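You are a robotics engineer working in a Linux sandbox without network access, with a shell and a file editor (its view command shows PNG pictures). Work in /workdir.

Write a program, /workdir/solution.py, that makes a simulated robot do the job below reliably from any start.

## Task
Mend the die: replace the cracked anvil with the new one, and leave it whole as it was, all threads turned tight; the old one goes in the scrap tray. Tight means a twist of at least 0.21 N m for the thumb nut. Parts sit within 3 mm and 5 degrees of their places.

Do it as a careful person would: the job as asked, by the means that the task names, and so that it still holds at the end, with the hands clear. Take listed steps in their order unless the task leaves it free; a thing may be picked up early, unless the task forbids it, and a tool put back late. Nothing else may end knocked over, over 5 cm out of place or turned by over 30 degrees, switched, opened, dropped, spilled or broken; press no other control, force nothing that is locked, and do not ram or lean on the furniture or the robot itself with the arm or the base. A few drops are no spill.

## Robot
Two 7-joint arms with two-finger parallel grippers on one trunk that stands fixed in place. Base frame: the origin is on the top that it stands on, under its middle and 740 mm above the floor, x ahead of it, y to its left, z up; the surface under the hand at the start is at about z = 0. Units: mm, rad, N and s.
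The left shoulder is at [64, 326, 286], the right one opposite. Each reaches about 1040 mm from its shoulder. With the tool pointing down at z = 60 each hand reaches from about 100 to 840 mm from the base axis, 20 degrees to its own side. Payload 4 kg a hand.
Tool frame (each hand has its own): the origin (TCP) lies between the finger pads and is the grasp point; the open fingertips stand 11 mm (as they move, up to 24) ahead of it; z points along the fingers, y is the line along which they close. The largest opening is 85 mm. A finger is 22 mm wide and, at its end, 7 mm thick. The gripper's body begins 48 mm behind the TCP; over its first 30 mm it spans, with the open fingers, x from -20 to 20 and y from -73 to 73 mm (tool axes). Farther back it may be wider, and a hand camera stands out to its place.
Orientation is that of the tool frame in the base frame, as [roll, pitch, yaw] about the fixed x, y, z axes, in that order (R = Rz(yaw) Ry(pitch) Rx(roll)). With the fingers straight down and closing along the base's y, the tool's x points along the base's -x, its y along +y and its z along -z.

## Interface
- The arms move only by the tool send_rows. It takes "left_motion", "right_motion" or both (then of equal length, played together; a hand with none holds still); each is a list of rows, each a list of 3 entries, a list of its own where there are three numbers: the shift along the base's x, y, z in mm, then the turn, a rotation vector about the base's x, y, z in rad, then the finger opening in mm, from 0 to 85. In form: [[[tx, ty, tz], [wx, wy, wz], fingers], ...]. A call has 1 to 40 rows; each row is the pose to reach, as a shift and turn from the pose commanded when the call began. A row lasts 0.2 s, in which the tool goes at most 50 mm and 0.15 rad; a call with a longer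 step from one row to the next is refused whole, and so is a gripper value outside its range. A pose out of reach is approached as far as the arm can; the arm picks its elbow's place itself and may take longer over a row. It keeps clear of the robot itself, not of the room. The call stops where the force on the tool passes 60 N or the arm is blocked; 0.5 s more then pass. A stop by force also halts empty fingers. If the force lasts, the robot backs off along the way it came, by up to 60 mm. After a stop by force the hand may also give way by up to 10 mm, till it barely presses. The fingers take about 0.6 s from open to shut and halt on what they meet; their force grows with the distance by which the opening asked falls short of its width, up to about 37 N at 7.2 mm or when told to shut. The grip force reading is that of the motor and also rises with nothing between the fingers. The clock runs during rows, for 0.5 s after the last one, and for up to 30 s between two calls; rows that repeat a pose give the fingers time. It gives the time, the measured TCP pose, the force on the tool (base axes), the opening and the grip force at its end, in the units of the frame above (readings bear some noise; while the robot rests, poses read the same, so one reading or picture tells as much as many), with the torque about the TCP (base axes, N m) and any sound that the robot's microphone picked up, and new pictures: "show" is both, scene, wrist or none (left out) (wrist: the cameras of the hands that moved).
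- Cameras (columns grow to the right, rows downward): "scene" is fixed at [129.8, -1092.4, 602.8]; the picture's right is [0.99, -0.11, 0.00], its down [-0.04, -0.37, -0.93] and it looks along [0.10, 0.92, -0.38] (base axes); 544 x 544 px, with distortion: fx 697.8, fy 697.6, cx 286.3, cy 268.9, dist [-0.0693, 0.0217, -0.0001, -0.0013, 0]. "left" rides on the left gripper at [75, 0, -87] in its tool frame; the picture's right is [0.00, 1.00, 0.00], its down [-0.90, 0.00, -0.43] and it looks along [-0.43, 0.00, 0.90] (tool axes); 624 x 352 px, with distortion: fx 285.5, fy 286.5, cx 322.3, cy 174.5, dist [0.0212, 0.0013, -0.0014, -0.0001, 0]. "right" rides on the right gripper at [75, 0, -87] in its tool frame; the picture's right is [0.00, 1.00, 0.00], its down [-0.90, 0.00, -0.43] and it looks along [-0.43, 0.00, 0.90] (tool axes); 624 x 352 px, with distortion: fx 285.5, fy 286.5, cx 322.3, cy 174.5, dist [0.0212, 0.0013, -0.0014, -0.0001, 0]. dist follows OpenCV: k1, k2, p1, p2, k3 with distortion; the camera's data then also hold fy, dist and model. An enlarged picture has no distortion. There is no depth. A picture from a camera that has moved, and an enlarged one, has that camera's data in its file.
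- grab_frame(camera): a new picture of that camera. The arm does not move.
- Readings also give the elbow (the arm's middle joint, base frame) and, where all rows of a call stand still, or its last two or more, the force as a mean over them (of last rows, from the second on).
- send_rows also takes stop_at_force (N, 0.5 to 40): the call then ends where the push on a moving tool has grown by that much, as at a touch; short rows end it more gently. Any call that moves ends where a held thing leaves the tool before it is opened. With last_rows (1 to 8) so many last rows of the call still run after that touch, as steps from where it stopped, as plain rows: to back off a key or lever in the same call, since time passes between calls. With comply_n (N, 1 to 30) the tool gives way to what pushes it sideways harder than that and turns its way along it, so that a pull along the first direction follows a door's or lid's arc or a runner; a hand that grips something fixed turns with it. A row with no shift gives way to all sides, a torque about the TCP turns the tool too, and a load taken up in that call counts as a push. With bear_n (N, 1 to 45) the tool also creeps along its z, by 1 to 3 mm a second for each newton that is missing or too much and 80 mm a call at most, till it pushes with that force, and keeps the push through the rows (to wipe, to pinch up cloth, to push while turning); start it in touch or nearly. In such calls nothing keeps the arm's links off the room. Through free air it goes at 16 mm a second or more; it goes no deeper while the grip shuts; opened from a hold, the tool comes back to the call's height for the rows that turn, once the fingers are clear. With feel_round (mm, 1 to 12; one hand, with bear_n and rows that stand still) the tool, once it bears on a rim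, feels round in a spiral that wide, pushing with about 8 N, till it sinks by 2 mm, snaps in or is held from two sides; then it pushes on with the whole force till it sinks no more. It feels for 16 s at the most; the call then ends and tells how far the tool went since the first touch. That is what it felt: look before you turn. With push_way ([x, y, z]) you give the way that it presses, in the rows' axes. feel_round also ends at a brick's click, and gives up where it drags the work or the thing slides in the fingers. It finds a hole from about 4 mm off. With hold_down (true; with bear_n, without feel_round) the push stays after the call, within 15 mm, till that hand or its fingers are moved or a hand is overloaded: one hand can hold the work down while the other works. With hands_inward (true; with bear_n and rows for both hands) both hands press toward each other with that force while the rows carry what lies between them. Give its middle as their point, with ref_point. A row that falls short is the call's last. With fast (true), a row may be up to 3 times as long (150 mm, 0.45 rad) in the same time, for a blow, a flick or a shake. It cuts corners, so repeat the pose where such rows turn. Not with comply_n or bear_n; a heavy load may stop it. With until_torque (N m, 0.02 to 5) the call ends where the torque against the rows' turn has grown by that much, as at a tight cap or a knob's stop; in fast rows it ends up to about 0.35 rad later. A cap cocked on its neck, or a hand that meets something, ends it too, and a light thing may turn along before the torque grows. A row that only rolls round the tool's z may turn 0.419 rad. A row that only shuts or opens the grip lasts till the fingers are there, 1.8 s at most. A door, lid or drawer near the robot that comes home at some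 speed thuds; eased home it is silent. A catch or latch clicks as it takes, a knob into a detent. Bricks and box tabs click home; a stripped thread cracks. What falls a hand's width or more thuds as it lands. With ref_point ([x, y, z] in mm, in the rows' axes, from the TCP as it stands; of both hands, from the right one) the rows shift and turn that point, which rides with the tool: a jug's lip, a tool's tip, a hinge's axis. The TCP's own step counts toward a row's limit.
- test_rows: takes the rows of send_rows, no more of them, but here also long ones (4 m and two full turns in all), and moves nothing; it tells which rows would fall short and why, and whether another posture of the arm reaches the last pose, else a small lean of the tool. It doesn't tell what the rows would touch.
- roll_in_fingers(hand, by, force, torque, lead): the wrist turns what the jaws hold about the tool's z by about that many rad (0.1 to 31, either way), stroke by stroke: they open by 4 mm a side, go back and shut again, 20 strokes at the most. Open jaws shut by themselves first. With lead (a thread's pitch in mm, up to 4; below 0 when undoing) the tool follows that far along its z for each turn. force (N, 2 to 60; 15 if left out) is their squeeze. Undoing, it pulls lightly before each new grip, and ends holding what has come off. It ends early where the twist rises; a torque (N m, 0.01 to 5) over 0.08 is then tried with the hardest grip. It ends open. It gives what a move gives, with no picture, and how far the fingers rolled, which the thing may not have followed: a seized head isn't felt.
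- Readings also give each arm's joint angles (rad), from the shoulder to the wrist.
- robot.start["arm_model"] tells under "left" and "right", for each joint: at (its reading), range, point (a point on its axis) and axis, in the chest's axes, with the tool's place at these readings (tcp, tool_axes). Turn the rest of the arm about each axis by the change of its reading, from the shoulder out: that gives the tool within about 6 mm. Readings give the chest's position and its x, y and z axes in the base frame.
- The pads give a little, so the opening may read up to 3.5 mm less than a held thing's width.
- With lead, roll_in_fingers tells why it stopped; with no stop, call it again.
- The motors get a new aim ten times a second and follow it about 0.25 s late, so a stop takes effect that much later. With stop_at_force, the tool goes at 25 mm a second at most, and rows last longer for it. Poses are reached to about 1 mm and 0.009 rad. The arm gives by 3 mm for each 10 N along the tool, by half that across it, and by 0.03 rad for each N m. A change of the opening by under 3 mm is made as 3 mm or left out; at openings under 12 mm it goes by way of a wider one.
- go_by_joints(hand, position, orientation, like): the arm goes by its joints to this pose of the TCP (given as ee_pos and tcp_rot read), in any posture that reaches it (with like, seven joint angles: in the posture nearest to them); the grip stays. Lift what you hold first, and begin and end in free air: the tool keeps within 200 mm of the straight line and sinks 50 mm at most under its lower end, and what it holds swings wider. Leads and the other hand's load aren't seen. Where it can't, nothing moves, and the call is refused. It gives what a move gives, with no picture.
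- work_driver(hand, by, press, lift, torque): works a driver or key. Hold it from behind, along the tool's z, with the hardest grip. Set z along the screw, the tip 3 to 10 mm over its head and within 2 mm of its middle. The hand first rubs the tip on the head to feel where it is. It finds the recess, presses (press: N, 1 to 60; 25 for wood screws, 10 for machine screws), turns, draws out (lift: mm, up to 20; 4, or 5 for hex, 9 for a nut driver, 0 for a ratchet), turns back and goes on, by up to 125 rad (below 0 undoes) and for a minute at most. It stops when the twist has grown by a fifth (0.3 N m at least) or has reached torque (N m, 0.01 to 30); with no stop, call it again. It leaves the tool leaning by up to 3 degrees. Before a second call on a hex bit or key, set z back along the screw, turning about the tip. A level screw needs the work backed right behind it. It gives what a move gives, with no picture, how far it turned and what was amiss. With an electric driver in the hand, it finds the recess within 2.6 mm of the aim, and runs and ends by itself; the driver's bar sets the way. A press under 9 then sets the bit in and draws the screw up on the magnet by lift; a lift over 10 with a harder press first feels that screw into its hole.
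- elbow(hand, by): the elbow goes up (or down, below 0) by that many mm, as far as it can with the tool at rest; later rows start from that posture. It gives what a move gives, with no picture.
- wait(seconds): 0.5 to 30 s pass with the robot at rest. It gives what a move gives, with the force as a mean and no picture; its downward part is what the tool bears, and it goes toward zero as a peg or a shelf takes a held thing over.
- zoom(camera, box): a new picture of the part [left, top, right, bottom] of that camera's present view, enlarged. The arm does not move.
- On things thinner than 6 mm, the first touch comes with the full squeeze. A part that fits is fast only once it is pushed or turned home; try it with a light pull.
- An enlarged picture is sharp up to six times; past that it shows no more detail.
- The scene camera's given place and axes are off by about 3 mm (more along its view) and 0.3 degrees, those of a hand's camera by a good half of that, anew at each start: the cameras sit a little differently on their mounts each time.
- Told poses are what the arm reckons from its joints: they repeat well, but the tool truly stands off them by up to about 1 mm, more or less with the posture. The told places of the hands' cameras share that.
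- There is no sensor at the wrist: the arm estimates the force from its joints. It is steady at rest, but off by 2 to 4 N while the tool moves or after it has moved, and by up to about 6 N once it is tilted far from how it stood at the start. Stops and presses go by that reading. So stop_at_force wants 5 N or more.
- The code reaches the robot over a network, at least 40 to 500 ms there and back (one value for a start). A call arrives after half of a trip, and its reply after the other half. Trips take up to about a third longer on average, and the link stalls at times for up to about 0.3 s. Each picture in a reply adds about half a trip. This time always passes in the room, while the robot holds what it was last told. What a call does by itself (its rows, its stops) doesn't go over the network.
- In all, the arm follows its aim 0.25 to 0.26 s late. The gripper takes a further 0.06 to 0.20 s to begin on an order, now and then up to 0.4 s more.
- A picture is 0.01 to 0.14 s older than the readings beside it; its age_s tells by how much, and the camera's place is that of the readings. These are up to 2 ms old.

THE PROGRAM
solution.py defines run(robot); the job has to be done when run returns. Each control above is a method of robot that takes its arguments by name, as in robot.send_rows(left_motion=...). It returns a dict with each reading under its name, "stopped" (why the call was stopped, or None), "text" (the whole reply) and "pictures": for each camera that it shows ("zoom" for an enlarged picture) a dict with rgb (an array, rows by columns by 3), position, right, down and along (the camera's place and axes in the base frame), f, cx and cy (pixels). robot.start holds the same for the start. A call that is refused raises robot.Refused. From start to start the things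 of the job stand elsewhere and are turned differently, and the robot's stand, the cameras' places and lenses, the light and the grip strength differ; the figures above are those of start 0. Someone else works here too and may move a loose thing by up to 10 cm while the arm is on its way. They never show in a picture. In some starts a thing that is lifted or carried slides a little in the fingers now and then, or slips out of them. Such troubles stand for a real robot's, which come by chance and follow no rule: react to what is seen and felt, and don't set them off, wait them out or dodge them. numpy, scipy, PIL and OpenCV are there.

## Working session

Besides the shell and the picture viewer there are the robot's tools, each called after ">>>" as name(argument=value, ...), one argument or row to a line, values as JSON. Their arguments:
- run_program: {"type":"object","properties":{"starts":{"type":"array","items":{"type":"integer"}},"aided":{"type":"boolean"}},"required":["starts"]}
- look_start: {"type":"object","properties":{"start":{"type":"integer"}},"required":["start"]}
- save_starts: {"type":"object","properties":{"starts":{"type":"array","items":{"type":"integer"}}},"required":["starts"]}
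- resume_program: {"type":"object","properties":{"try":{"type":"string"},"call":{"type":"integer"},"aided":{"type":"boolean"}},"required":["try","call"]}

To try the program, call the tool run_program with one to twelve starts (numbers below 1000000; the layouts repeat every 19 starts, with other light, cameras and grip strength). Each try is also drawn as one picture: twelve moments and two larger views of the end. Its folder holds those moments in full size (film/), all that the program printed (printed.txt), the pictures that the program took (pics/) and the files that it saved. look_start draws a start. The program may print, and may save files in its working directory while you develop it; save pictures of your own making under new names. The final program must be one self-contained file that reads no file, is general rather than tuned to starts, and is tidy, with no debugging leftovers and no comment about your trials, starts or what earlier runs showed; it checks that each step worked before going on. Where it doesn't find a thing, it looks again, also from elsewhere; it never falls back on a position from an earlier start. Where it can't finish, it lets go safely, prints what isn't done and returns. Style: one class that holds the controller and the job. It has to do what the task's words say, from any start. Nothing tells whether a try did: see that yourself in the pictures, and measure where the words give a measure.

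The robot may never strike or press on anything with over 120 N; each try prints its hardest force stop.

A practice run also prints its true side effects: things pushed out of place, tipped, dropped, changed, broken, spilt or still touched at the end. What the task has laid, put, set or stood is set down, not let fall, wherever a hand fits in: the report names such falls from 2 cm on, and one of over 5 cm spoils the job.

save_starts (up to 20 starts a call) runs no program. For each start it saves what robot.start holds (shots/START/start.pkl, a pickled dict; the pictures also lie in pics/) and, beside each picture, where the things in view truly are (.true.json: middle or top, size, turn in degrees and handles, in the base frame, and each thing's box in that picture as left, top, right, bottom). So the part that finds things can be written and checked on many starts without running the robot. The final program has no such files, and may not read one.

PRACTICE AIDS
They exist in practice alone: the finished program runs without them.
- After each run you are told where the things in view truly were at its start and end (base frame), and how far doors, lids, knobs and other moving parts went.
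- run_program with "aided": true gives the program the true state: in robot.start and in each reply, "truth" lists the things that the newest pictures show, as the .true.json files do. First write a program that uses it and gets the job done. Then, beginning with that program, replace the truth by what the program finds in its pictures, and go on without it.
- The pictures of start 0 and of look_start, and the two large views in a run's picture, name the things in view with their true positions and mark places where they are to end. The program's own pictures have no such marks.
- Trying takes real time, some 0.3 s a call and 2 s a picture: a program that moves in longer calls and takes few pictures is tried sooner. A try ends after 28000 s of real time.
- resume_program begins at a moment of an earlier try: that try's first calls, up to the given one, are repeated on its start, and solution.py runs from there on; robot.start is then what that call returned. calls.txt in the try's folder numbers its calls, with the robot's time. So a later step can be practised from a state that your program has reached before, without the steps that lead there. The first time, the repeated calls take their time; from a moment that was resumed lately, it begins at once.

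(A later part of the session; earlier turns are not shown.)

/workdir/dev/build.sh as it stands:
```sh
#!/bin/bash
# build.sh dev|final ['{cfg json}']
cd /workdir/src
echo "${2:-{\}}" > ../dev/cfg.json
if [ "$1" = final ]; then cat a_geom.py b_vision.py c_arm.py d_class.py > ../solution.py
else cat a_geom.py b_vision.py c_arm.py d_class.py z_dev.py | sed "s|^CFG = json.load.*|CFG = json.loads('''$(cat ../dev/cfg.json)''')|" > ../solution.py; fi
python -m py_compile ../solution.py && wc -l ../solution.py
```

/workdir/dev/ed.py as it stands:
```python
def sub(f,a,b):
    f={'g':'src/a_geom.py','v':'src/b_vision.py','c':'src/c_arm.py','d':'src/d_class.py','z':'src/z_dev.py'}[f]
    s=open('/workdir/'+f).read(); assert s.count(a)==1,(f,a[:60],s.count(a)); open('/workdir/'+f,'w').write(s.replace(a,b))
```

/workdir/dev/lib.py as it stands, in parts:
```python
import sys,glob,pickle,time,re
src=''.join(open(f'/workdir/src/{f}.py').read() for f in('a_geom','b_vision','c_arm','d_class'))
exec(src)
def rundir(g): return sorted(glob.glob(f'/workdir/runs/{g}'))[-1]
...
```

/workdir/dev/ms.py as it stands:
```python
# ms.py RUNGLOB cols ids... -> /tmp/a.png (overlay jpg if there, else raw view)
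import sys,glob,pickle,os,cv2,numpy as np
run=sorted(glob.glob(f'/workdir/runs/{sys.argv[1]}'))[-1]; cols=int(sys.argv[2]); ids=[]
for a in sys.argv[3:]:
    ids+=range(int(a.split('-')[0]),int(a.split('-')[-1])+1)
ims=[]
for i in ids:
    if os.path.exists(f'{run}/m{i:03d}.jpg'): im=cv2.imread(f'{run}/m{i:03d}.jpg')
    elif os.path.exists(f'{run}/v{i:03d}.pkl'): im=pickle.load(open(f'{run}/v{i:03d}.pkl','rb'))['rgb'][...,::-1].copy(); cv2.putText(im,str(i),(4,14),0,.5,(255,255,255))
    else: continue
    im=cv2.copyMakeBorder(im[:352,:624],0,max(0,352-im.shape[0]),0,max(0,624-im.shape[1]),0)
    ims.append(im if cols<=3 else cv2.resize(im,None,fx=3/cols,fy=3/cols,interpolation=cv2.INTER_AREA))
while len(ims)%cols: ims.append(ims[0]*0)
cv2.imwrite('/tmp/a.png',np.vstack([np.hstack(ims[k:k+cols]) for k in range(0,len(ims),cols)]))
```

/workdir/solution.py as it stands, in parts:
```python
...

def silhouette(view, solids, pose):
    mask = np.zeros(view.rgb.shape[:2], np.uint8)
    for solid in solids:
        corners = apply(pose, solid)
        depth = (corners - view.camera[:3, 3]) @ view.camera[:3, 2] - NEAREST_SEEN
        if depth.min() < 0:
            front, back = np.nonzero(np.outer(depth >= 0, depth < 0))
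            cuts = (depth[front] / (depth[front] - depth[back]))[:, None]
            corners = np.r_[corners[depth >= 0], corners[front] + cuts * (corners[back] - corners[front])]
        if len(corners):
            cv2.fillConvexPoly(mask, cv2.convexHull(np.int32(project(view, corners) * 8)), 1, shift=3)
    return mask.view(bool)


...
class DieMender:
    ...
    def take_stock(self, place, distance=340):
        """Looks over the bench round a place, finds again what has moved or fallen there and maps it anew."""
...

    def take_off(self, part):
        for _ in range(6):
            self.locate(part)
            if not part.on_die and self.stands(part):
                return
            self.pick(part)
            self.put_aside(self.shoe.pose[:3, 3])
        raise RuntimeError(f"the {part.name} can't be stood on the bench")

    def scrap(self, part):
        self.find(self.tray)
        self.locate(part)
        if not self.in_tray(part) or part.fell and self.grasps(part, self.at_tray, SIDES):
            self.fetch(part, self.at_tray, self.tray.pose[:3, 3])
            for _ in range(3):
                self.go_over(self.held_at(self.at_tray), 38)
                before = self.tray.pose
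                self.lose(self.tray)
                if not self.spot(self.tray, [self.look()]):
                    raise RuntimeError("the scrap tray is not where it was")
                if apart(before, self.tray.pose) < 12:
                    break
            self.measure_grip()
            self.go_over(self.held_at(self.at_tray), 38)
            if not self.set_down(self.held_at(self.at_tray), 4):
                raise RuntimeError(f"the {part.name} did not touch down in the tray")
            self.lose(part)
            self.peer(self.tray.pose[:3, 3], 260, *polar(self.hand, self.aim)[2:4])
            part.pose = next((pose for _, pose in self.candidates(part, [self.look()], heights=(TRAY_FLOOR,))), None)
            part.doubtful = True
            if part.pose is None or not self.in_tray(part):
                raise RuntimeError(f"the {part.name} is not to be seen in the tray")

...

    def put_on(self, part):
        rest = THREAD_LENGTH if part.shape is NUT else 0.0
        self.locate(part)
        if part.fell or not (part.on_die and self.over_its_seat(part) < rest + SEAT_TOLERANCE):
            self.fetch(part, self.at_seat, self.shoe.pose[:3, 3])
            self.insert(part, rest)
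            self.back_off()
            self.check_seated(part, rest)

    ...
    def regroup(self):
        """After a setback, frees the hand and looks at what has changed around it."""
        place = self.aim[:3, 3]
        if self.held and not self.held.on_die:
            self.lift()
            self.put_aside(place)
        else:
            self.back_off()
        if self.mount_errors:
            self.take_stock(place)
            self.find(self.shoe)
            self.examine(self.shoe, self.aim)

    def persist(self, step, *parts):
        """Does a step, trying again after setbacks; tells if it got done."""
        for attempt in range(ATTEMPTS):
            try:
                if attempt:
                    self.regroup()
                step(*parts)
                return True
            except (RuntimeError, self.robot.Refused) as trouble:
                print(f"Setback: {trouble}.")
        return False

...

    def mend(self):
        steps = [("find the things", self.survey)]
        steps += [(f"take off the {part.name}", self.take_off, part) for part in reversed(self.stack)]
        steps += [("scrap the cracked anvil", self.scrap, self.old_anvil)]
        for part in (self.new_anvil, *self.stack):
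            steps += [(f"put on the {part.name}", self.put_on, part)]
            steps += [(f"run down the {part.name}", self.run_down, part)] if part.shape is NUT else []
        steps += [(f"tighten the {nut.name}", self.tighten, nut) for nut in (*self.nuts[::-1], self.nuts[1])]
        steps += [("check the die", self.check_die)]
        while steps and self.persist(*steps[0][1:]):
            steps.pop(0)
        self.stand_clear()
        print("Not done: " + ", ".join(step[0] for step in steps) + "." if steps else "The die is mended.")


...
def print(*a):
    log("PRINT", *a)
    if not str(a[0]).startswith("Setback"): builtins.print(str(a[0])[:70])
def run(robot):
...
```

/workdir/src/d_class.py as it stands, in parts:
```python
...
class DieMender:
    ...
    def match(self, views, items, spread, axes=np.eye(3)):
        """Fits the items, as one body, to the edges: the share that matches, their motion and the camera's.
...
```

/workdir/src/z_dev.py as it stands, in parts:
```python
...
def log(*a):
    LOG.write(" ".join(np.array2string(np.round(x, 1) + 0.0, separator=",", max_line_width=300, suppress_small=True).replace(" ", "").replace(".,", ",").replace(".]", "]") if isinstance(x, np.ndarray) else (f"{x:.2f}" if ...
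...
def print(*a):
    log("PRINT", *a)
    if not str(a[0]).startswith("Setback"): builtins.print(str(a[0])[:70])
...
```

```bash
cd /workdir && grep -n "MEAS.*new anvil" runs/028_start5[124]/log.txt | head -30 | cut -c1-150; grep -n "CAND.*new anvil" runs/028_start5[124]/log.txt | cut -c1-100
```

```text
runs/028_start51/log.txt:231:MEAS [37] new anvil 0.89 [788,-113.4,13.5,-1.6,0] true[789,-113,14,178,0]
runs/028_start51/log.txt:235:MEAS [38] new anvil 0.91 [788,-113,13.5,-1.6,0] true[789,-113,14,178,0]
runs/028_start51/log.txt:240:MEAS [40] new anvil 0.82 [692.4,-40.6,53.5,-1.8,0.3] true[693,-41,54,178,0]
runs/028_start51/log.txt:241:MEAS [40] new anvil 0.69 [691.8,-40.6,54.6,-1.9,5.1] true[693,-41,54,178,0]
runs/028_start51/log.txt:248:MEAS [41] new anvil 0.91 [692.7,-40.6,13.6,-1.2,0] true[693,-40,14,179,0]
runs/028_start51/log.txt:251:MEAS [42] new anvil 0.88 [692,-40.7,13.6,-1.2,0] true[693,-40,14,179,0]
runs/028_start51/log.txt:254:MEAS [43] new anvil 0.76 [692.5,-40.5,13.7,-1.2,0] true[693,-40,14,179,0]
runs/028_start51/log.txt:350:MEAS [77] new anvil 0.76 [332.1,-160.7,53.3,36.8,0.2] true[332,-160,54,-143,0]
runs/028_start51/log.txt:351:MEAS [77] new anvil 0.60 [331.8,-160.2,54,36.8,3.8] true[332,-160,54,-143,0]
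runs/028_start51/log.txt:359:MEAS [78] new anvil 0.75 [332.2,-159.3,13.6,37.3,0] true[332,-159,14,-143,0]
runs/028_start51/log.txt:362:MEAS [79] new anvil 0.80 [331.6,-159.7,13.5,37.4,0] true[332,-159,14,-143,0]
runs/028_start51/log.txt:365:MEAS [80] new anvil 0.83 [331.7,-159.4,13.5,37.4,0] true[332,-159,14,-143,0]
runs/028_start51/log.txt:370:MEAS [81] new anvil 0.76 [608,-236.6,51.2,76.1,0.1] true[608,-236,51,-104,0]
runs/028_start51/log.txt:371:MEAS [81] new anvil 0.70 [608.1,-236.1,51.7,76.1,0.7] true[608,-236,51,-104,0]
runs/028_start51/log.txt:380:MEAS [83] new anvil 0.84 [608.2,-235.2,29.4,76.2,0] true[608,-235,30,-104,0]
runs/028_start52/log.txt:231:MEAS [37] new anvil 0.76 [463,-196.1,13.5,-48.5,0] true[463,-196,14,131,0]
runs/028_start52/log.txt:234:MEAS [38] new anvil 0.76 [463,-195.9,13.5,-48.6,0] true[463,-196,14,131,0]
runs/028_start52/log.txt:282:MEAS [54] new anvil 0.72 [416.3,-159.7,54.2,103.5,0.1] true[417,-160,54,-76,1]
runs/028_start52/log.txt:283:MEAS [54] new anvil 0.95 [422.4,-158.3,54.7,103.5,2.2] true[417,-160,54,-76,1]
runs/028_start52/log.txt:291:MEAS [55] new anvil 0.78 [409.8,-161.6,13.4,103.8,0] true[410,-162,14,-76,0]
runs/028_start52/log.txt:294:MEAS [56] new anvil 0.73 [409.6,-162,13.4,103.9,0] true[410,-162,14,-76,0]
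runs/028_start52/log.txt:297:MEAS [57] new anvil 0.78 [410,-161.8,13.2,103.8,0] true[410,-162,14,-76,0]
runs/028_start52/log.txt:321:MEAS [67] new anvil 0.72 [375.9,-93.7,13.6,57.1,0] true[376,-94,14,-123,0]
runs/028_start52/log.txt:325:MEAS [68] new anvil 0.74 [376.1,-94,13.4,57.1,0] true[376,-94,14,-123,0]
runs/028_start52/log.txt:330:MEAS [70] new anvil 0.59 [426.8,-159.1,53.2,57.3,0.1] true[427,-159,53,-123,0]
runs/028_start52/log.txt:331:MEAS [70] new anvil 0.81 [426.7,-159,53.3,57.3,1.2] true[427,-159,53,-123,0]
runs/028_start52/log.txt:338:MEAS [71] new anvil 0.71 [428.7,-161,13.5,56.9,0] true[429,-160,14,-123,0]
runs/028_start52/log.txt:341:MEAS [72] new anvil 0.80 [428.7,-160.7,13.6,57,0] true[429,-160,14,-123,0]
runs/028_start52/log.txt:344:MEAS [73] new anvil 0.69 [428.5,-160.8,13.6,57,0] true[429,-160,14,-123,0]
runs/028_start52/log.txt:349:MEAS [74] new anvil 0.61 [294,-58.4,50.8,92.4,0.2] true[294,-59,51,-88,0]
runs/028_start51/log.txt:13:CAND [1, 2, 3, 4] new anvil 0.64 [789.3,-112.1,13.5,-0.6,0] ['0.53/0'] t
runs/028_start51/log.txt:266:CAND [44, 45, 46, 47] new anvil 0.79 [709.6,-284.1,13.5,149.6,180] ['0.
runs/028_start51/log.txt:273:CAND [49, 50, 51, 52] new anvil 0.82 [709.8,-284.1,13.5,150.3,180] ['0.
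runs/028_start51/log.txt:290:CAND [53, 54, 55, 56] new anvil 0.85 [624.3,-284.3,42,148.4,90.1] ['0.8
runs/028_start51/log.txt:297:CAND [58, 59, 60, 61] new anvil 0.97 [621.3,-283.1,50.4,152.6,92.9] ['0
runs/028_start51/log.txt:314:CAND [62, 63, 64, 65] new anvil 0.94 [594.7,-179.9,41.4,126.9,88.4] ['0
runs/028_start51/log.txt:321:CAND [67, 68, 69, 70] new anvil 0.97 [595.3,-179.9,42.3,128.5,90.1] ['0
runs/028_start51/log.txt:339:CAND [72, 73, 74, 75] new anvil 0.71 [511.7,-160.6,17,172.3,90] ['0.64/
runs/028_start52/log.txt:13:CAND [1, 2, 3, 4] new anvil 0.75 [463,-197.1,13.5,-49.6,0] ['0.60/0'] tr
runs/028_start52/log.txt:246:CAND [39, 40, 41, 42] new anvil 0.71 [423.6,-107.2,14.4,-118.8,117.8] [
runs/028_start52/log.txt:253:CAND [44, 45, 46, 47] new anvil 0.70 [423.3,-106.7,13.5,-122.2,116.2] [
runs/028_start52/log.txt:271:CAND [49, 50, 51, 52] new anvil 0.71 [415.9,-160.7,17,150,90] ['0.69/82
runs/028_start52/log.txt:309:CAND [58, 59, 60, 61] new anvil 0.88 [375.7,-93.6,16.2,56,3.9] ['0.86/0
runs/028_start52/log.txt:317:CAND [63, 64, 65, 66] new anvil 0.87 [375.8,-93.8,13.5,57.3,0] ['0.86/7
runs/028_start54/log.txt:13:CAND [1, 2, 3, 4] new anvil 0.60 [727.8,-189.7,13.5,-61.9,0] ['0.46/0'] 
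runs/028_start54/log.txt:234:CAND [38, 39, 40, 41] new anvil 0.83 [716.3,-114.2,13.5,-65.9,0] ['0.78
runs/028_start54/log.txt:241:CAND [43, 44, 45, 46] new anvil 0.84 [716.2,-113.9,13.5,-65.9,0] ['0.78
runs/028_start54/log.txt:260:CAND [49, 50, 51, 52] new anvil 0.89 [639.6,-112.5,13.5,-71.7,0] ['0.83
runs/028_start54/log.txt:267:CAND [54, 55, 56, 57] new anvil 0.91 [640,-112.3,17.2,-71.6,12.4] ['0.8
runs/028_start54/log.txt:306:CAND [65, 66, 67, 68] new anvil 0.96 [597,-72.5,32.1,-81.9,166.6] ['0.9
runs/028_start54/log.txt:313:CAND [70, 71, 72, 73] new anvil 0.97 [596.6,-72.6,33.5,-81.7,164.4] ['0
```

```bash
cd /workdir && cat > dev/griperr.py <<'E'
import glob,re,sys,numpy as np,collections
st=collections.defaultdict(list)
for r in sorted(glob.glob('/workdir/runs/'+(sys.argv[1] if len(sys.argv)>1 else '02[2-9]*'))):
    try: L=open(r+'/log.txt').read().split('\n')
    except: continue
    for i,l in enumerate(L):
        if l.startswith('GRIP'):
            m=[re.match(r'MEAS \[(\d+)\] ([a-z ]+?)(?: \d)? ([\d.]+) \[(\S+)\] true\[(\S+)\]',x) for x in L[i-2:i]]
            if not all(m): continue
            sh=[float(x[3]) for x in m]; c=m[0] if sh[0]>sh[1]-0.1 else m[1]
            e=np.array(eval(c[4]))[:3]-np.array(eval(c[5]))[:3]; st[c[2]].append(np.hypot(*e[:2]))
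            if np.hypot(*e[:2])>2.2 or abs(e[2])>2.5 or max(sh)<.5: print(r[-11:],c[1],c[2],sh,e.round(1))
for k,v in st.items(): print(k,len(v),np.percentile(v,[50,90,99]).round(1))
E
python dev/griperr.py; python dev/ms.py 028_start52 3 54 70 74 38 56 73
```

```text
024_start49 42 punch plate [1.0, 1.0] [ -0.5  -0.5 -16.3]
024_start49 44 punch plate [0.97, 1.0] [  0.    0.3 -16.2]
024_start49 46 punch plate [0.99, 1.0] [ -0.8   0.1 -16.2]
024_start49 48 punch plate [0.97, 0.97] [  0.3  -0.1 -15.9]
024_start49 50 punch plate [1.0, 1.0] [ -0.7   0.6 -16.2]
024_start49 52 punch plate [0.99, 1.0] [ -0.3   0.  -16. ]
024_start49 54 punch plate [1.0, 1.0] [ -0.4  -0.2 -16.1]
024_start49 56 punch plate [1.0, 1.0] [  0.    0.1 -15.7]
024_start49 58 punch plate [1.0, 1.0] [ -0.5   0.2 -16.2]
024_start49 60 punch plate [0.96, 1.0] [ -0.7  -0.4 -16.4]
024_start49 62 punch plate [1.0, 1.0] [ -0.2   0.3 -16.1]
024_start49 64 punch plate [1.0, 1.0] [ -0.1  -0.2 -15.9]
024_start49 66 punch plate [1.0, 1.0] [ -0.1   0.2 -16.4]
024_start49 68 punch plate [1.0, 1.0] [ -0.5  -0.1 -16.2]
024_start49 70 punch plate [1.0, 1.0] [  0.   0. -16.]
024_start49 72 punch plate [1.0, 1.0] [ -0.7  -0.3 -15.5]
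024_start49 74 punch plate [1.0, 1.0] [ -0.5  -0.1 -15.6]
024_start49 76 punch plate [1.0, 1.0] [  0.1   0.2 -16.1]
024_start49 78 punch plate [1.0, 1.0] [ -0.4   0.3 -16.1]
024_start49 80 punch plate [1.0, 1.0] [  0.1   0.  -16.1]
024_start49 82 punch plate [1.0, 1.0] [ -0.5  -0.2 -16.4]
024_start49 84 punch plate [1.0, 1.0] [ -0.8   0.  -16.2]
024_start49 86 punch plate [1.0, 1.0] [ -0.9  -0.2 -15.9]
024_start49 88 punch plate [1.0, 1.0] [  0.4  -0.4 -15.7]
024_start49 90 punch plate [0.97, 1.0] [ -0.2   0.4 -16.4]
024_start49 92 punch plate [0.94, 1.0] [ -0.3   0.  -16.2]
024_start49 94 punch plate [1.0, 1.0] [ -0.1   0.  -16.1]
024_start49 96 punch plate [1.0, 1.0] [  0.   -0.1 -15.6]
024_start49 98 punch plate [1.0, 1.0] [ -0.4   0.1 -16. ]
024_start49 100 punch plate [1.0, 1.0] [ -0.7   0.1 -15.6]
024_start49 102 punch plate [0.99, 1.0] [ -1.    0.2 -16.3]
024_start49 104 punch plate [1.0, 1.0] [ -0.3  -0.2 -16. ]
024_start49 106 punch plate [1.0, 1.0] [ -0.7   0.1 -16.4]
024_start49 108 punch plate [1.0, 1.0] [  0.4  -0.1 -15.8]
024_start49 110 punch plate [1.0, 1.0] [ -0.7   0.4 -16.3]
024_start49 112 punch plate [1.0, 1.0] [  0.1  -0.4 -15.6]
024_start49 114 punch plate [1.0, 1.0] [  0.1   0.  -16.1]
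024_start49 116 punch plate [1.0, 1.0] [ -0.4  -0.3 -16. ]
024_start49 118 punch plate [1.0, 1.0] [  0.    0.2 -15.9]
024_start49 120 punch plate [1.0, 1.0] [ -0.4  -0.1 -16.4]
024_start49 122 punch plate [1.0, 1.0] [ -0.2   0.2 -16.4]
024_start49 124 punch plate [1.0, 1.0] [  0.   -0.5 -16.5]
024_start49 126 punch plate [1.0, 1.0] [  0.1  -0.4 -16.1]
024_start49 128 punch plate [1.0, 1.0] [  0.1  -0.3 -15.7]
024_start49 130 punch plate [1.0, 1.0] [ -0.3   0.1 -15.8]
024_start49 132 punch plate [1.0, 1.0] [  0.2   0.  -16.1]
024_start49 134 punch plate [1.0, 1.0] [ -0.6   0.2 -16.3]
024_start49 136 punch plate [1.0, 1.0] [ -0.2  -0.5 -15.5]
024_start49 138 punch plate [1.0, 1.0] [  0.    0.2 -15.6]
024_start49 140 punch plate [1.0, 1.0] [ -0.2  -0.4 -16.4]
024_start49 142 punch plate [1.0, 1.0] [ -0.3  -0.3 -16.2]
024_start49 144 punch plate [1.0, 1.0] [ -0.3  -0.4 -15.7]
024_start49 146 punch plate [1.0, 1.0] [  0.1  -0.1 -16.1]
024_start49 148 punch plate [1.0, 1.0] [ -0.4  -0.1 -15.8]
024_start49 150 punch plate [0.95, 1.0] [ -0.5   0.3 -16.6]
024_start49 152 punch plate [1.0, 1.0] [ -0.9   0.1 -16.2]
024_start49 154 punch plate [0.95, 1.0] [ -0.3   0.1 -15.7]
024_start49 156 punch plate [1.0, 1.0] [  0.   -0.1 -16. ]
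024_start49 158 punch plate [1.0, 1.0] [ -0.3   0.2 -15.9]
024_start49 160 punch plate [0.96, 1.0] [ -0.5   0.1 -16.3]
024_start49 162 punch plate [0.98, 1.0] [ -0.2  -0.2 -16.3]
024_start49 164 punch plate [1.0, 1.0] [  0.    0.3 -15.4]
024_start49 166 punch plate [0.99, 1.0] [ -0.7   0.1 -15.6]
024_start49 168 punch plate [1.0, 1.0] [ -0.8   0.2 -16.3]
024_start49 170 punch plate [1.0, 1.0] [ -0.7   0.1 -16. ]
024_start49 172 punch plate [1.0, 1.0] [  0.2   0.6 -16.4]
024_start49 174 punch plate [1.0, 1.0] [  0.1  -0.3 -15.8]
024_start49 176 punch plate [1.0, 1.0] [  0.    0.1 -15.8]
024_start49 178 punch plate [1.0, 1.0] [ -1.1   0.3 -16.3]
024_start49 180 punch plate [1.0, 1.0] [  0.1  -0.2 -15.8]
024_start49 182 punch plate [1.0, 1.0] [  0.1   0.2 -15.9]
024_start49 184 punch plate [1.0, 1.0] [ -0.1   0.1 -15.8]
024_start49 186 punch plate [0.98, 1.0] [ -1.    0.1 -16. ]
024_start49 188 punch plate [1.0, 1.0] [ -0.1   0.6 -16.1]
024_start49 190 punch plate [1.0, 1.0] [ -0.2   0.1 -16.5]
024_start49 192 punch plate [1.0, 1.0] [  0.3  -0.4 -16.1]
024_start49 194 punch plate [1.0, 1.0] [  0.    0.4 -16.3]
024_start49 196 punch plate [1.0, 1.0] [ -0.3  -0.1 -15.8]
024_start49 198 punch plate [1.0, 1.0] [ -0.8   0.1 -15.9]
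024_start49 200 punch plate [1.0, 1.0] [ -0.8   0.3 -15.8]
024_start49 202 punch plate [1.0, 1.0] [ -0.5   0.4 -15.8]
024_start49 204 punch plate [1.0, 1.0] [ -0.3  -0.5 -15.9]
024_start49 206 punch plate [1.0, 1.0] [ -0.4   0.2 -16.2]
024_start49 208 punch plate [1.0, 1.0] [  0.   -0.1 -15.8]
026_start53 157 new anvil [0.74, 0.78] [-1.   2.4 -0.1]
028_start52 54 new anvil [0.72, 0.95] [5.4 1.7 0.7]
thumb nut 104 [0.7 1.2 1.5]
punch plate 129 [0.4 0.8 1.3]
spring 97 [0.6 1.1 1.7]
stripper plate 46 [0.5 1.2 1.8]
cracked anvil 31 [0.5 1.3 1.5]
new anvil 47 [0.7 1.1 4.3]
```

View /tmp/a.png

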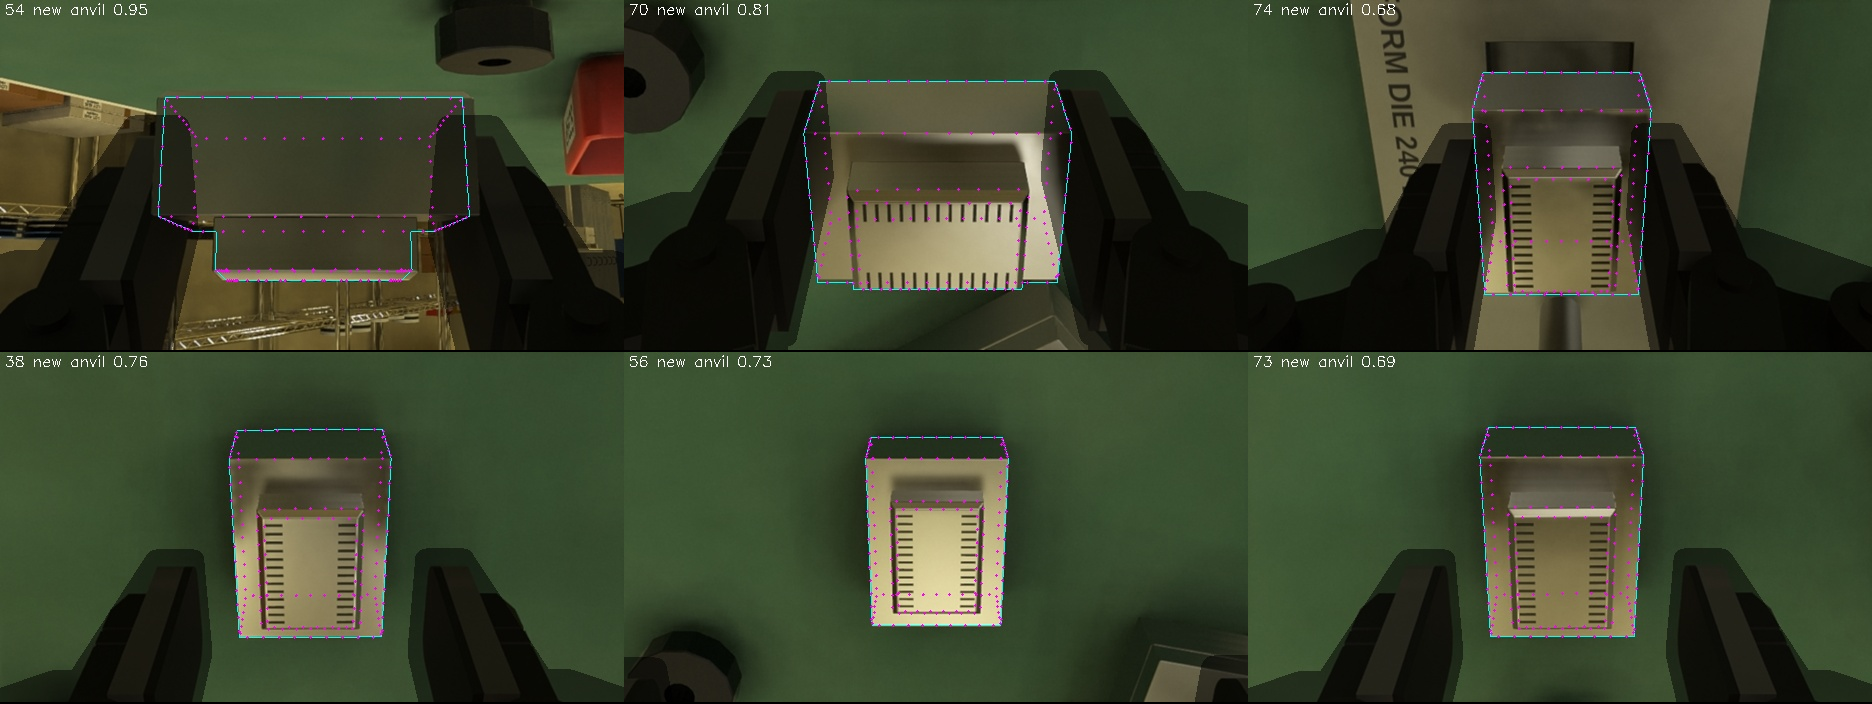

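```bash
cd /workdir && cat > /tmp/e.py <<'E'
exec(open('/workdir/dev/ed.py').read())
sub('d','''        """Does a step, trying again after setbacks; tells if it got done."""''','''        """Does a step, trying again after whatever goes wrong; tells if it got done."""''')
sub('d','''            except (RuntimeError, self.robot.Refused) as trouble:
                print(f"Setback: {trouble}.")''','''            except Exception as trouble:
                print(f"Setback: {trouble}.")''')
sub('z','''    if not str(a[0]).startswith("Setback"): builtins''','''    import sys
    if sys.exc_info()[0] not in (None, RuntimeError): log(traceback.format_exc())
    if not str(a[0]).startswith("Setback"): builtins''')
E
python /tmp/e.py; dev/build.sh final; awk 'length>120{print FILENAME": "FNR": "length}' solution.py; python -m pyflakes solution.py 2>&1 | head; python - <<'E'
import ast,re
s=open('/workdir/solution.py').read(); t=ast.parse(s)
names=[n.name for n in ast.walk(t) if isinstance(n,(ast.FunctionDef,ast.ClassDef))]+[x.id for n in t.body if isinstance(n,ast.Assign) for tt in n.targets for x in ast.walk(tt) if isinstance(x,ast.Name)]+[a.asname or a.name for n in t.body if isinstance(n,(ast.Import,ast.ImportFrom)) for a in n.names]
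print('unused',[n for n in names if len(re.findall(r'\b'+n+r'\b',s))<2])
print('nodoc',[n.name for n in ast.walk(t) if isinstance(n,ast.FunctionDef) and not ast.get_docstring(n) and n.end_lineno-n.lineno>5])
E
grep -n "#" solution.py | grep -v "# ---"
```

```text
1806 ../solution.py
python3.13: No module named pyflakes
unused ['__init__']
nodoc ['anvil_shape', 'silhouette', '__init__', 'take_off', 'scrap', 'put_on', 'mend', 'attempt', 'attempt']
```

```bash
cd /workdir && cat > /tmp/e.py <<'E'
exec(open('/workdir/dev/ed.py').read())
sub('d','''        if self.mount_errors:
            self.take_stock(place)
''','''        if self.mount_errors:
            with contextlib.suppress(RuntimeError):
                self.take_stock(place)
''')
sub('d','''    def take_off(self, part):
''','''    def take_off(self, part):
        """Takes a part off the die and stands it on the bench."""
''')
sub('d','''    def scrap(self, part):
''','''    def scrap(self, part):
        """Sets a part down in the scrap tray, and looks whether it lies there."""
''')
sub('d','''    def put_on(self, part):
''','''    def put_on(self, part):
        """Puts a part on its seat, or a nut on the start of its thread."""
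''')
sub('d','''    def mend(self):
''','''    def mend(self):
        """Does the job step by step, and tells what is left undone."""
''')
sub('v','''def silhouette(view, solids, pose):
''','''def silhouette(view, solids, pose):
    """The pixels that convex solids in this pose cover."""
''')
E
python /tmp/e.py; dev/build.sh final; cp solution.py dev/final_029.py
```

```text
1812 ../solution.py
```

>>> run_program(
  starts=[100,101,102,103,104,105,106,107,108,109],
)

```text
start 100: the program ran to its end; ended at 1710 s after 865 calls; force stops 0; side effects: none; picture: runs/029_start100/film.png
truly, at the start (base frame, mm): die shoe middle [152.0, 132.0, 50.0], turned -72.0 degrees; anvil middle [293.0, -3.0, 14.0], turned -131.0 degrees; stripper plate middle [152.0, 132.0, 37.0], turned -72.0 degrees; die spring middle [172.0, 73.0, 56.0], turned -72.0 degrees; punch plate middle [152.0, 132.0, 71.0], turned -72.0 degrees; thumb nut middle [132.0, 190.0, 94.0], turned -72.0 degrees; thumb nut middle [172.0, 73.0, 94.0], turned -72.0 degrees; scrap tray inside top [123.0, -144.0, 4.0], turned -115.0 degrees; die leaflet middle [502.0, 76.0, 133.0], turned -70.0 degrees; card block middle [370.0, 550.0, 7.0], turned -178.0 degrees; stripper rest middle [195.0, 370.0, 6.0], turned -90.0 degrees
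truly, at the end (base frame, mm): die shoe middle [152.0, 132.0, 50.0], turned -72.0 degrees; anvil middle [152.0, 132.0, 30.0], turned -72.0 degrees; stripper plate middle [152.0, 132.0, 37.0], turned -72.0 degrees; die spring middle [133.0, 191.0, 56.0], turned 148.0 degrees; die spring middle [172.0, 74.0, 56.0], turned -46.0 degrees; punch plate middle [153.0, 131.0, 71.0], turned -72.0 degrees; thumb nut middle [133.0, 190.0, 95.0], turned -58.0 degrees; thumb nut middle [172.0, 73.0, 94.0], turned 8.0 degrees; cracked anvil middle [126.0, -139.0, 18.0], turned -114.0 degrees; scrap tray inside top [123.0, -144.0, 4.0], turned -115.0 degrees; card block middle [370.0, 550.0, 7.0], turned -178.0 degrees
Setback: the spring 1 does not go onto its seat.
Setback: the spring 1 is not where it was.
Setback: the fingers did not close on the thumb nut 1.
Setback: the fingers did not close on the thumb nut 1.
Setback: no hand can get at the thumb nut 1.
Setback: no hand can get at the thumb nut 1.
Setback: no hand can get at the thumb nut 1.
Setback: no hand can get at the thumb nut 1.
Setback: no hand can get at the thumb nut 1.
Setback: no hand can get at the thumb nut 1.
Setback: no hand can get at the thumb nut 1.
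Setback: no hand can get at the thumb nut 1.
Setback: no hand can get at the thumb nut 1.
Setback: no hand can get at the thumb nut 1.
Setback: no hand can get at the thumb nut 1.
Setback: no hand can get at the thumb nut 1.
Setback: no hand can get at the thumb nut 1.
Not done: tighten the thumb nut 1, tighten the thumb nut 2, check the die.

start 101: the program ran to its end; ended at 1125 s after 599 calls; force stops 0; side effects: none; picture: runs/029_start101/film.png
truly, at the start (base frame, mm): die shoe middle [583.0, 89.0, 50.0], turned 139.0 degrees; anvil middle [439.0, -55.0, 14.0], turned 63.0 degrees; stripper plate middle [583.0, 89.0, 37.0], turned 139.0 degrees; die spring middle [630.0, 48.0, 56.0], turned 139.0 degrees; die spring middle [537.0, 130.0, 56.0], turned 139.0 degrees; punch plate middle [583.0, 89.0, 71.0], turned 139.0 degrees; thumb nut middle [630.0, 48.0, 94.0], turned 139.0 degrees; thumb nut middle [537.0, 130.0, 94.0], turned 139.0 degrees; cracked anvil middle [583.0, 89.0, 29.0], turned 139.0 degrees; scrap tray inside top [263.0, 153.0, 4.0], turned -148.0 degrees; die leaflet middle [550.0, -286.0, 133.0], turned -169.0 degrees; scrap tray middle [263.0, 153.0, 14.0], turned -148.0 degrees
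truly, at the end (base frame, mm): die shoe middle [583.0, 89.0, 50.0], turned 139.0 degrees; anvil middle [583.0, 88.0, 30.0], turned 139.0 degrees; stripper plate middle [584.0, 88.0, 37.0], turned 139.0 degrees; die spring middle [631.0, 48.0, 56.0], turned 161.0 degrees; die spring middle [537.0, 130.0, 56.0], turned 159.0 degrees; punch plate middle [583.0, 89.0, 71.0], turned 139.0 degrees; thumb nut middle [630.0, 48.0, 94.0], turned -141.0 degrees; thumb nut middle [537.0, 130.0, 94.0], turned -28.0 degrees; cracked anvil middle [263.0, 154.0, 18.0], turned 145.0 degrees; scrap tray inside top [263.0, 153.0, 4.0], turned -148.0 degrees
Setback: the thumb nut 2 slipped out of the fingers.
The die is mended.

start 102: the program ran to its end; ended at 1155 s after 650 calls; force stops 0; side effects: none; picture: runs/029_start102/film.png
truly, at the start (base frame, mm): die shoe middle [475.0, -58.0, 50.0], turned 87.0 degrees; anvil middle [449.0, 92.0, 14.0], turned 178.0 degrees; stripper plate middle [475.0, -58.0, 37.0], turned 87.0 degrees; die spring middle [471.0, -119.0, 56.0], turned 87.0 degrees; die spring middle [478.0, 4.0, 56.0], turned 87.0 degrees; punch plate middle [475.0, -58.0, 71.0], turned 87.0 degrees; thumb nut middle [471.0, -119.0, 94.0], turned 87.0 degrees; thumb nut middle [478.0, 4.0, 94.0], turned 87.0 degrees; cracked anvil middle [475.0, -58.0, 29.0], turned 87.0 degrees; scrap tray inside top [556.0, 335.0, 4.0], turned 80.0 degrees; die leaflet middle [234.0, 40.0, 133.0], turned 80.0 degrees; scrap tray middle [556.0, 335.0, 14.0], turned 80.0 degrees; stripper rest middle [505.0, -220.0, 6.0], turned 90.0 degrees
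truly, at the end (base frame, mm): die shoe middle [475.0, -58.0, 50.0], turned 87.0 degrees; anvil middle [475.0, -58.0, 29.0], turned 87.0 degrees; stripper plate middle [475.0, -57.0, 37.0], turned 87.0 degrees; die spring middle [471.0, -120.0, 56.0], turned -53.0 degrees; die spring middle [478.0, 5.0, 56.0], turned 66.0 degrees; punch plate middle [475.0, -57.0, 71.0], turned 87.0 degrees; thumb nut middle [471.0, -119.0, 94.0], turned -79.0 degrees; thumb nut middle [478.0, 4.0, 94.0], turned 161.0 degrees; cracked anvil middle [557.0, 335.0, 18.0], turned 170.0 degrees; scrap tray inside top [556.0, 335.0, 4.0], turned 80.0 degrees
Setback: the new anvil is not where it was.
Setback: the spring 1 slipped out of the fingers.
The die is mended.

start 103: the program ran to its end; ended at 1165 s after 543 calls; force stops 0; side effects: none; picture: runs/029_start103/film.png
truly, at the start (base frame, mm): die shoe middle [601.0, 117.0, 50.0], turned 101.0 degrees; anvil middle [401.0, -83.0, 14.0], turned -114.0 degrees; stripper plate middle [601.0, 117.0, 37.0], turned 101.0 degrees; die spring middle [614.0, 56.0, 56.0], turned 101.0 degrees; die spring middle [589.0, 177.0, 56.0], turned 101.0 degrees; punch plate middle [601.0, 117.0, 71.0], turned 101.0 degrees; thumb nut middle [614.0, 56.0, 94.0], turned 101.0 degrees; thumb nut middle [589.0, 177.0, 94.0], turned 101.0 degrees; cracked anvil middle [601.0, 117.0, 29.0], turned 101.0 degrees; scrap tray inside top [439.0, 166.0, 4.0], turned -27.0 degrees; die leaflet middle [190.0, 51.0, 133.0], turned 97.0 degrees; stripper rest middle [505.0, -220.0, 6.0], turned 90.0 degrees; scrap tray middle [439.0, 166.0, 14.0], turned -27.0 degrees
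truly, at the end (base frame, mm): die shoe middle [601.0, 117.0, 50.0], turned 101.0 degrees; anvil middle [602.0, 116.0, 30.0], turned -79.0 degrees; stripper plate middle [602.0, 116.0, 37.0], turned 101.0 degrees; die spring middle [613.0, 55.0, 56.0], turned 131.0 degrees; die spring middle [590.0, 177.0, 56.0], turned 79.0 degrees; punch plate middle [602.0, 116.0, 71.0], turned 101.0 degrees; thumb nut middle [613.0, 56.0, 94.0], turned 168.0 degrees; thumb nut middle [589.0, 177.0, 94.0], turned -40.0 degrees; cracked anvil middle [440.0, 166.0, 18.0], turned 153.0 degrees; scrap tray inside top [439.0, 166.0, 4.0], turned -27.0 degrees
Setback: the stripper plate slipped out of the fingers.
The die is mended.

start 104: the program ran to its end; ended at 1104 s after 500 calls; force stops 0; side effects: none; picture: runs/029_start104/film.png
truly, at the start (base frame, mm): die shoe middle [311.0, 91.0, 50.0], turned -69.0 degrees; anvil middle [162.0, -1.0, 14.0], turned -56.0 degrees; stripper plate middle [311.0, 91.0, 37.0], turned -69.0 degrees; die spring middle [288.0, 149.0, 56.0], turned -69.0 degrees; die spring middle [333.0, 33.0, 56.0], turned -69.0 degrees; punch plate middle [311.0, 91.0, 71.0], turned -69.0 degrees; thumb nut middle [288.0, 149.0, 94.0], turned -69.0 degrees; thumb nut middle [333.0, 33.0, 94.0], turned -69.0 degrees; cracked anvil middle [311.0, 91.0, 29.0], turned -69.0 degrees; scrap tray inside top [235.0, -175.0, 4.0], turned 41.0 degrees; die leaflet middle [581.0, 42.0, 133.0], turned -108.0 degrees; card block middle [370.0, 450.0, 7.0], turned -178.0 degrees; scrap tray middle [235.0, -175.0, 14.0], turned 41.0 degrees; stripper rest middle [195.0, 270.0, 6.0], turned -90.0 degrees
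truly, at the end (base frame, mm): die shoe middle [311.0, 91.0, 50.0], turned -69.0 degrees; anvil middle [311.0, 91.0, 29.0], turned -69.0 degrees; stripper plate middle [311.0, 91.0, 37.0], turned -69.0 degrees; die spring middle [289.0, 150.0, 56.0], turned -66.0 degrees; die spring middle [334.0, 34.0, 56.0], turned -68.0 degrees; punch plate middle [311.0, 91.0, 71.0], turned -69.0 degrees; thumb nut middle [289.0, 149.0, 94.0], turned 93.0 degrees; thumb nut middle [333.0, 33.0, 94.0], turned 17.0 degrees; cracked anvil middle [238.0, -172.0, 18.0], turned -139.0 degrees; scrap tray inside top [235.0, -175.0, 4.0], turned 41.0 degrees; card block middle [370.0, 450.0, 7.0], turned -178.0 degrees; alcohol dispenser middle [530.0, 670.0, 46.0], turned 176.0 degrees
The die is mended.

start 105: the program ran to its end; ended at 1308 s after 667 calls; force stops 0; side effects: none; picture: runs/029_start105/film.png
truly, at the start (base frame, mm): die shoe middle [228.0, 95.0, 50.0], turned -81.0 degrees; anvil middle [91.0, 11.0, 14.0], turned 18.0 degrees; stripper plate middle [228.0, 95.0, 37.0], turned -81.0 degrees; die spring middle [218.0, 156.0, 56.0], turned -81.0 degrees; die spring middle [238.0, 34.0, 56.0], turned -81.0 degrees; punch plate middle [228.0, 95.0, 71.0], turned -81.0 degrees; thumb nut middle [218.0, 156.0, 94.0], turned -81.0 degrees; thumb nut middle [238.0, 34.0, 94.0], turned -81.0 degrees; cracked anvil middle [228.0, 95.0, 29.0], turned -81.0 degrees; scrap tray inside top [106.0, -159.0, 4.0], turned 67.0 degrees; die leaflet middle [499.0, 122.0, 133.0], turned -99.0 degrees; card block middle [320.0, 500.0, 7.0], turned -178.0 degrees; scrap tray middle [106.0, -159.0, 14.0], turned 67.0 degrees
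truly, at the end (base frame, mm): die shoe middle [228.0, 95.0, 50.0], turned -81.0 degrees; anvil middle [228.0, 95.0, 29.0], turned -81.0 degrees; stripper plate middle [228.0, 95.0, 37.0], turned -81.0 degrees; die spring middle [219.0, 156.0, 56.0], turned -76.0 degrees; die spring middle [239.0, 34.0, 56.0], turned -76.0 degrees; punch plate middle [229.0, 95.0, 71.0], turned -81.0 degrees; thumb nut middle [218.0, 156.0, 94.0], turned 54.0 degrees; thumb nut middle [238.0, 34.0, 94.0], turned -16.0 degrees; cracked anvil middle [108.0, -154.0, 18.0], turned -112.0 degrees; scrap tray inside top [106.0, -159.0, 4.0], turned 67.0 degrees; card block middle [320.0, 500.0, 7.0], turned -178.0 degrees
Setback: the thumb nut 1 slipped out of the fingers.
Setback: the stripper plate slipped out of the fingers.
Setback: the new anvil slipped out of the fingers.
Setback: the stripper plate slipped out of the fingers.
The die is mended.

start 106: the program ran to its end; ended at 1101 s after 500 calls; force stops 0; side effects: none; picture: runs/029_start106/film.png
truly, at the start (base frame, mm): die shoe middle [510.0, 95.0, 50.0], turned -101.0 degrees; anvil middle [392.0, 80.0, 14.0], turned -43.0 degrees; stripper plate middle [510.0, 95.0, 37.0], turned -101.0 degrees; die spring middle [521.0, 156.0, 56.0], turned -101.0 degrees; die spring middle [498.0, 34.0, 56.0], turned -101.0 degrees; punch plate middle [510.0, 95.0, 71.0], turned -101.0 degrees; thumb nut middle [521.0, 156.0, 94.0], turned -101.0 degrees; thumb nut middle [498.0, 34.0, 94.0], turned -101.0 degrees; cracked anvil middle [510.0, 95.0, 29.0], turned -101.0 degrees; scrap tray inside top [179.0, 121.0, 4.0], turned 140.0 degrees; die leaflet middle [570.0, -222.0, 133.0], turned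 -170.0 degrees
truly, at the end (base frame, mm): die shoe middle [510.0, 95.0, 50.0], turned -101.0 degrees; anvil middle [510.0, 94.0, 30.0], turned -101.0 degrees; stripper plate middle [510.0, 94.0, 37.0], turned -101.0 degrees; die spring middle [522.0, 155.0, 56.0], turned -79.0 degrees; die spring middle [499.0, 33.0, 56.0], turned -80.0 degrees; punch plate middle [510.0, 95.0, 71.0], turned -101.0 degrees; thumb nut middle [522.0, 156.0, 94.0], turned -17.0 degrees; thumb nut middle [499.0, 34.0, 94.0], turned 124.0 degrees; cracked anvil middle [181.0, 118.0, 18.0], turned -62.0 degrees; scrap tray inside top [179.0, 121.0, 4.0], turned 140.0 degrees
The die is mended.

start 107: the program ran to its end; ended at 901 s after 497 calls; force stops 0; side effects: none; picture: runs/029_start107/film.png
truly, at the start (base frame, mm): die shoe middle [418.0, -200.0, 50.0], turned 49.0 degrees; anvil middle [650.0, -34.0, 14.0], turned 15.0 degrees; stripper plate middle [418.0, -200.0, 37.0], turned 49.0 degrees; die spring middle [377.0, -247.0, 56.0], turned 49.0 degrees; die spring middle [459.0, -154.0, 56.0], turned 49.0 degrees; punch plate middle [418.0, -200.0, 71.0], turned 49.0 degrees; thumb nut middle [377.0, -247.0, 94.0], turned 49.0 degrees; thumb nut middle [459.0, -154.0, 94.0], turned 49.0 degrees; cracked anvil middle [418.0, -200.0, 29.0], turned 49.0 degrees; scrap tray inside top [385.0, 28.0, 4.0], turned 57.0 degrees; stripper rest middle [455.0, -370.0, 6.0], turned 90.0 degrees; scrap tray middle [385.0, 28.0, 14.0], turned 57.0 degrees; card block middle [280.0, -550.0, 7.0], turned 2.0 degrees
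truly, at the end (base frame, mm): die shoe middle [418.0, -200.0, 50.0], turned 49.0 degrees; anvil middle [418.0, -200.0, 29.0], turned 49.0 degrees; stripper plate middle [418.0, -199.0, 37.0], turned 49.0 degrees; die spring middle [376.0, -247.0, 56.0], turned 73.0 degrees; die spring middle [459.0, -153.0, 56.0], turned 27.0 degrees; punch plate middle [418.0, -200.0, 71.0], turned 49.0 degrees; thumb nut middle [377.0, -247.0, 94.0], turned -122.0 degrees; thumb nut middle [459.0, -153.0, 94.0], turned 109.0 degrees; cracked anvil middle [385.0, 29.0, 18.0], turned 57.0 degrees; scrap tray inside top [385.0, 28.0, 4.0], turned 57.0 degrees
The die is mended.

start 108: the program ran to its end; ended at 1180 s after 609 calls; force stops 0; side effects: none; picture: runs/029_start108/film.png
truly, at the start (base frame, mm): die shoe middle [608.0, -235.0, 50.0], turned 76.0 degrees; anvil middle [789.0, -113.0, 14.0], turned 178.0 degrees; stripper plate middle [608.0, -235.0, 37.0], turned 76.0 degrees; die spring middle [593.0, -295.0, 56.0], turned 76.0 degrees; die spring middle [623.0, -174.0, 56.0], turned 76.0 degrees; punch plate middle [608.0, -235.0, 71.0], turned 76.0 degrees; thumb nut middle [593.0, -295.0, 94.0], turned 76.0 degrees; thumb nut middle [623.0, -174.0, 94.0], turned 76.0 degrees; cracked anvil middle [608.0, -235.0, 29.0], turned 76.0 degrees; scrap tray inside top [946.0, -59.0, 4.0], turned 34.0 degrees; die leaflet middle [650.0, 235.0, 133.0], turned -11.0 degrees; stripper rest middle [430.0, -105.0, 6.0], turned 0.0 degrees; card block middle [250.0, 70.0, 7.0], turned -88.0 degrees
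truly, at the end (base frame, mm): die shoe middle [608.0, -235.0, 50.0], turned 76.0 degrees; anvil middle [608.0, -234.0, 30.0], turned -104.0 degrees; stripper plate middle [608.0, -235.0, 37.0], turned 76.0 degrees; die spring middle [593.0, -295.0, 56.0], turned 54.0 degrees; die spring middle [623.0, -174.0, 56.0], turned 57.0 degrees; punch plate middle [608.0, -235.0, 71.0], turned 76.0 degrees; thumb nut middle [593.0, -295.0, 94.0], turned -66.0 degrees; thumb nut middle [623.0, -174.0, 94.0], turned 132.0 degrees; cracked anvil middle [954.0, -57.0, 18.0], turned 12.0 degrees; scrap tray inside top [946.0, -59.0, 4.0], turned 34.0 degrees
Setback: the cracked anvil did not touch down in the tray.
Setback: the thumb nut 2 slipped out of the fingers.
The die is mended.

start 109: the program ran to its end; ended at 1226 s after 599 calls; force stops 0; side effects: none; picture: runs/029_start109/film.png
truly, at the start (base frame, mm): die shoe middle [295.0, -59.0, 50.0], turned 93.0 degrees; anvil middle [463.0, -196.0, 14.0], turned 131.0 degrees; stripper plate middle [295.0, -59.0, 37.0], turned 93.0 degrees; die spring middle [298.0, -121.0, 56.0], turned 93.0 degrees; die spring middle [292.0, 3.0, 56.0], turned 93.0 degrees; punch plate middle [295.0, -59.0, 71.0], turned 93.0 degrees; thumb nut middle [298.0, -121.0, 94.0], turned 93.0 degrees; thumb nut middle [292.0, 3.0, 94.0], turned 93.0 degrees; cracked anvil middle [295.0, -59.0, 29.0], turned 93.0 degrees; scrap tray inside top [538.0, 31.0, 4.0], turned 29.0 degrees; die leaflet middle [223.0, 183.0, 133.0], turned 46.0 degrees; scrap tray middle [538.0, 31.0, 14.0], turned 29.0 degrees; stripper rest middle [166.0, -265.0, 6.0], turned 45.0 degrees
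truly, at the end (base frame, mm): die shoe middle [295.0, -59.0, 50.0], turned 93.0 degrees; anvil middle [295.0, -59.0, 30.0], turned 93.0 degrees; stripper plate middle [295.0, -59.0, 37.0], turned 93.0 degrees; die spring middle [298.0, -121.0, 56.0], turned 89.0 degrees; die spring middle [292.0, 3.0, 56.0], turned 88.0 degrees; punch plate middle [295.0, -58.0, 71.0], turned 93.0 degrees; thumb nut middle [298.0, -121.0, 94.0], turned -171.0 degrees; thumb nut middle [292.0, 3.0, 94.0], turned 127.0 degrees; cracked anvil middle [539.0, 31.0, 18.0], turned 141.0 degrees; scrap tray inside top [538.0, 31.0, 4.0], turned 29.0 degrees
Setback: the thumb nut 1 slipped out of the fingers.
Setback: the new anvil slipped out of the fingers.
The die is mended.
```

```bash
cd /workdir; ls runs/029_start100; ls runs/029_start100/pics | wc -l; grep -v "test_rows" runs/029_start100/calls.txt | grep -n "roll_in\|elbow\|go_by" ; cat runs/029_start100/printed.txt | head -5
```

```text
calls.txt
film
film.png
pics
printed.txt
solution.py
378
3:3 5.8 s go_by_joints
4:4 18.1 s go_by_joints
20:24 55.4 s elbow
59:66 170.8 s elbow
105:116 296.6 s elbow
462:551 1073.8 s roll_in_fingers
472:563 1090.2 s roll_in_fingers
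489:587 1143.0 s roll_in_fingers
Setback: the spring 1 does not go onto its seat.
Setback: the spring 1 is not where it was.
Setback: the fingers did not close on the thumb nut 1.
Setback: the fingers did not close on the thumb nut 1.
Setback: no hand can get at the thumb nut 1.
```

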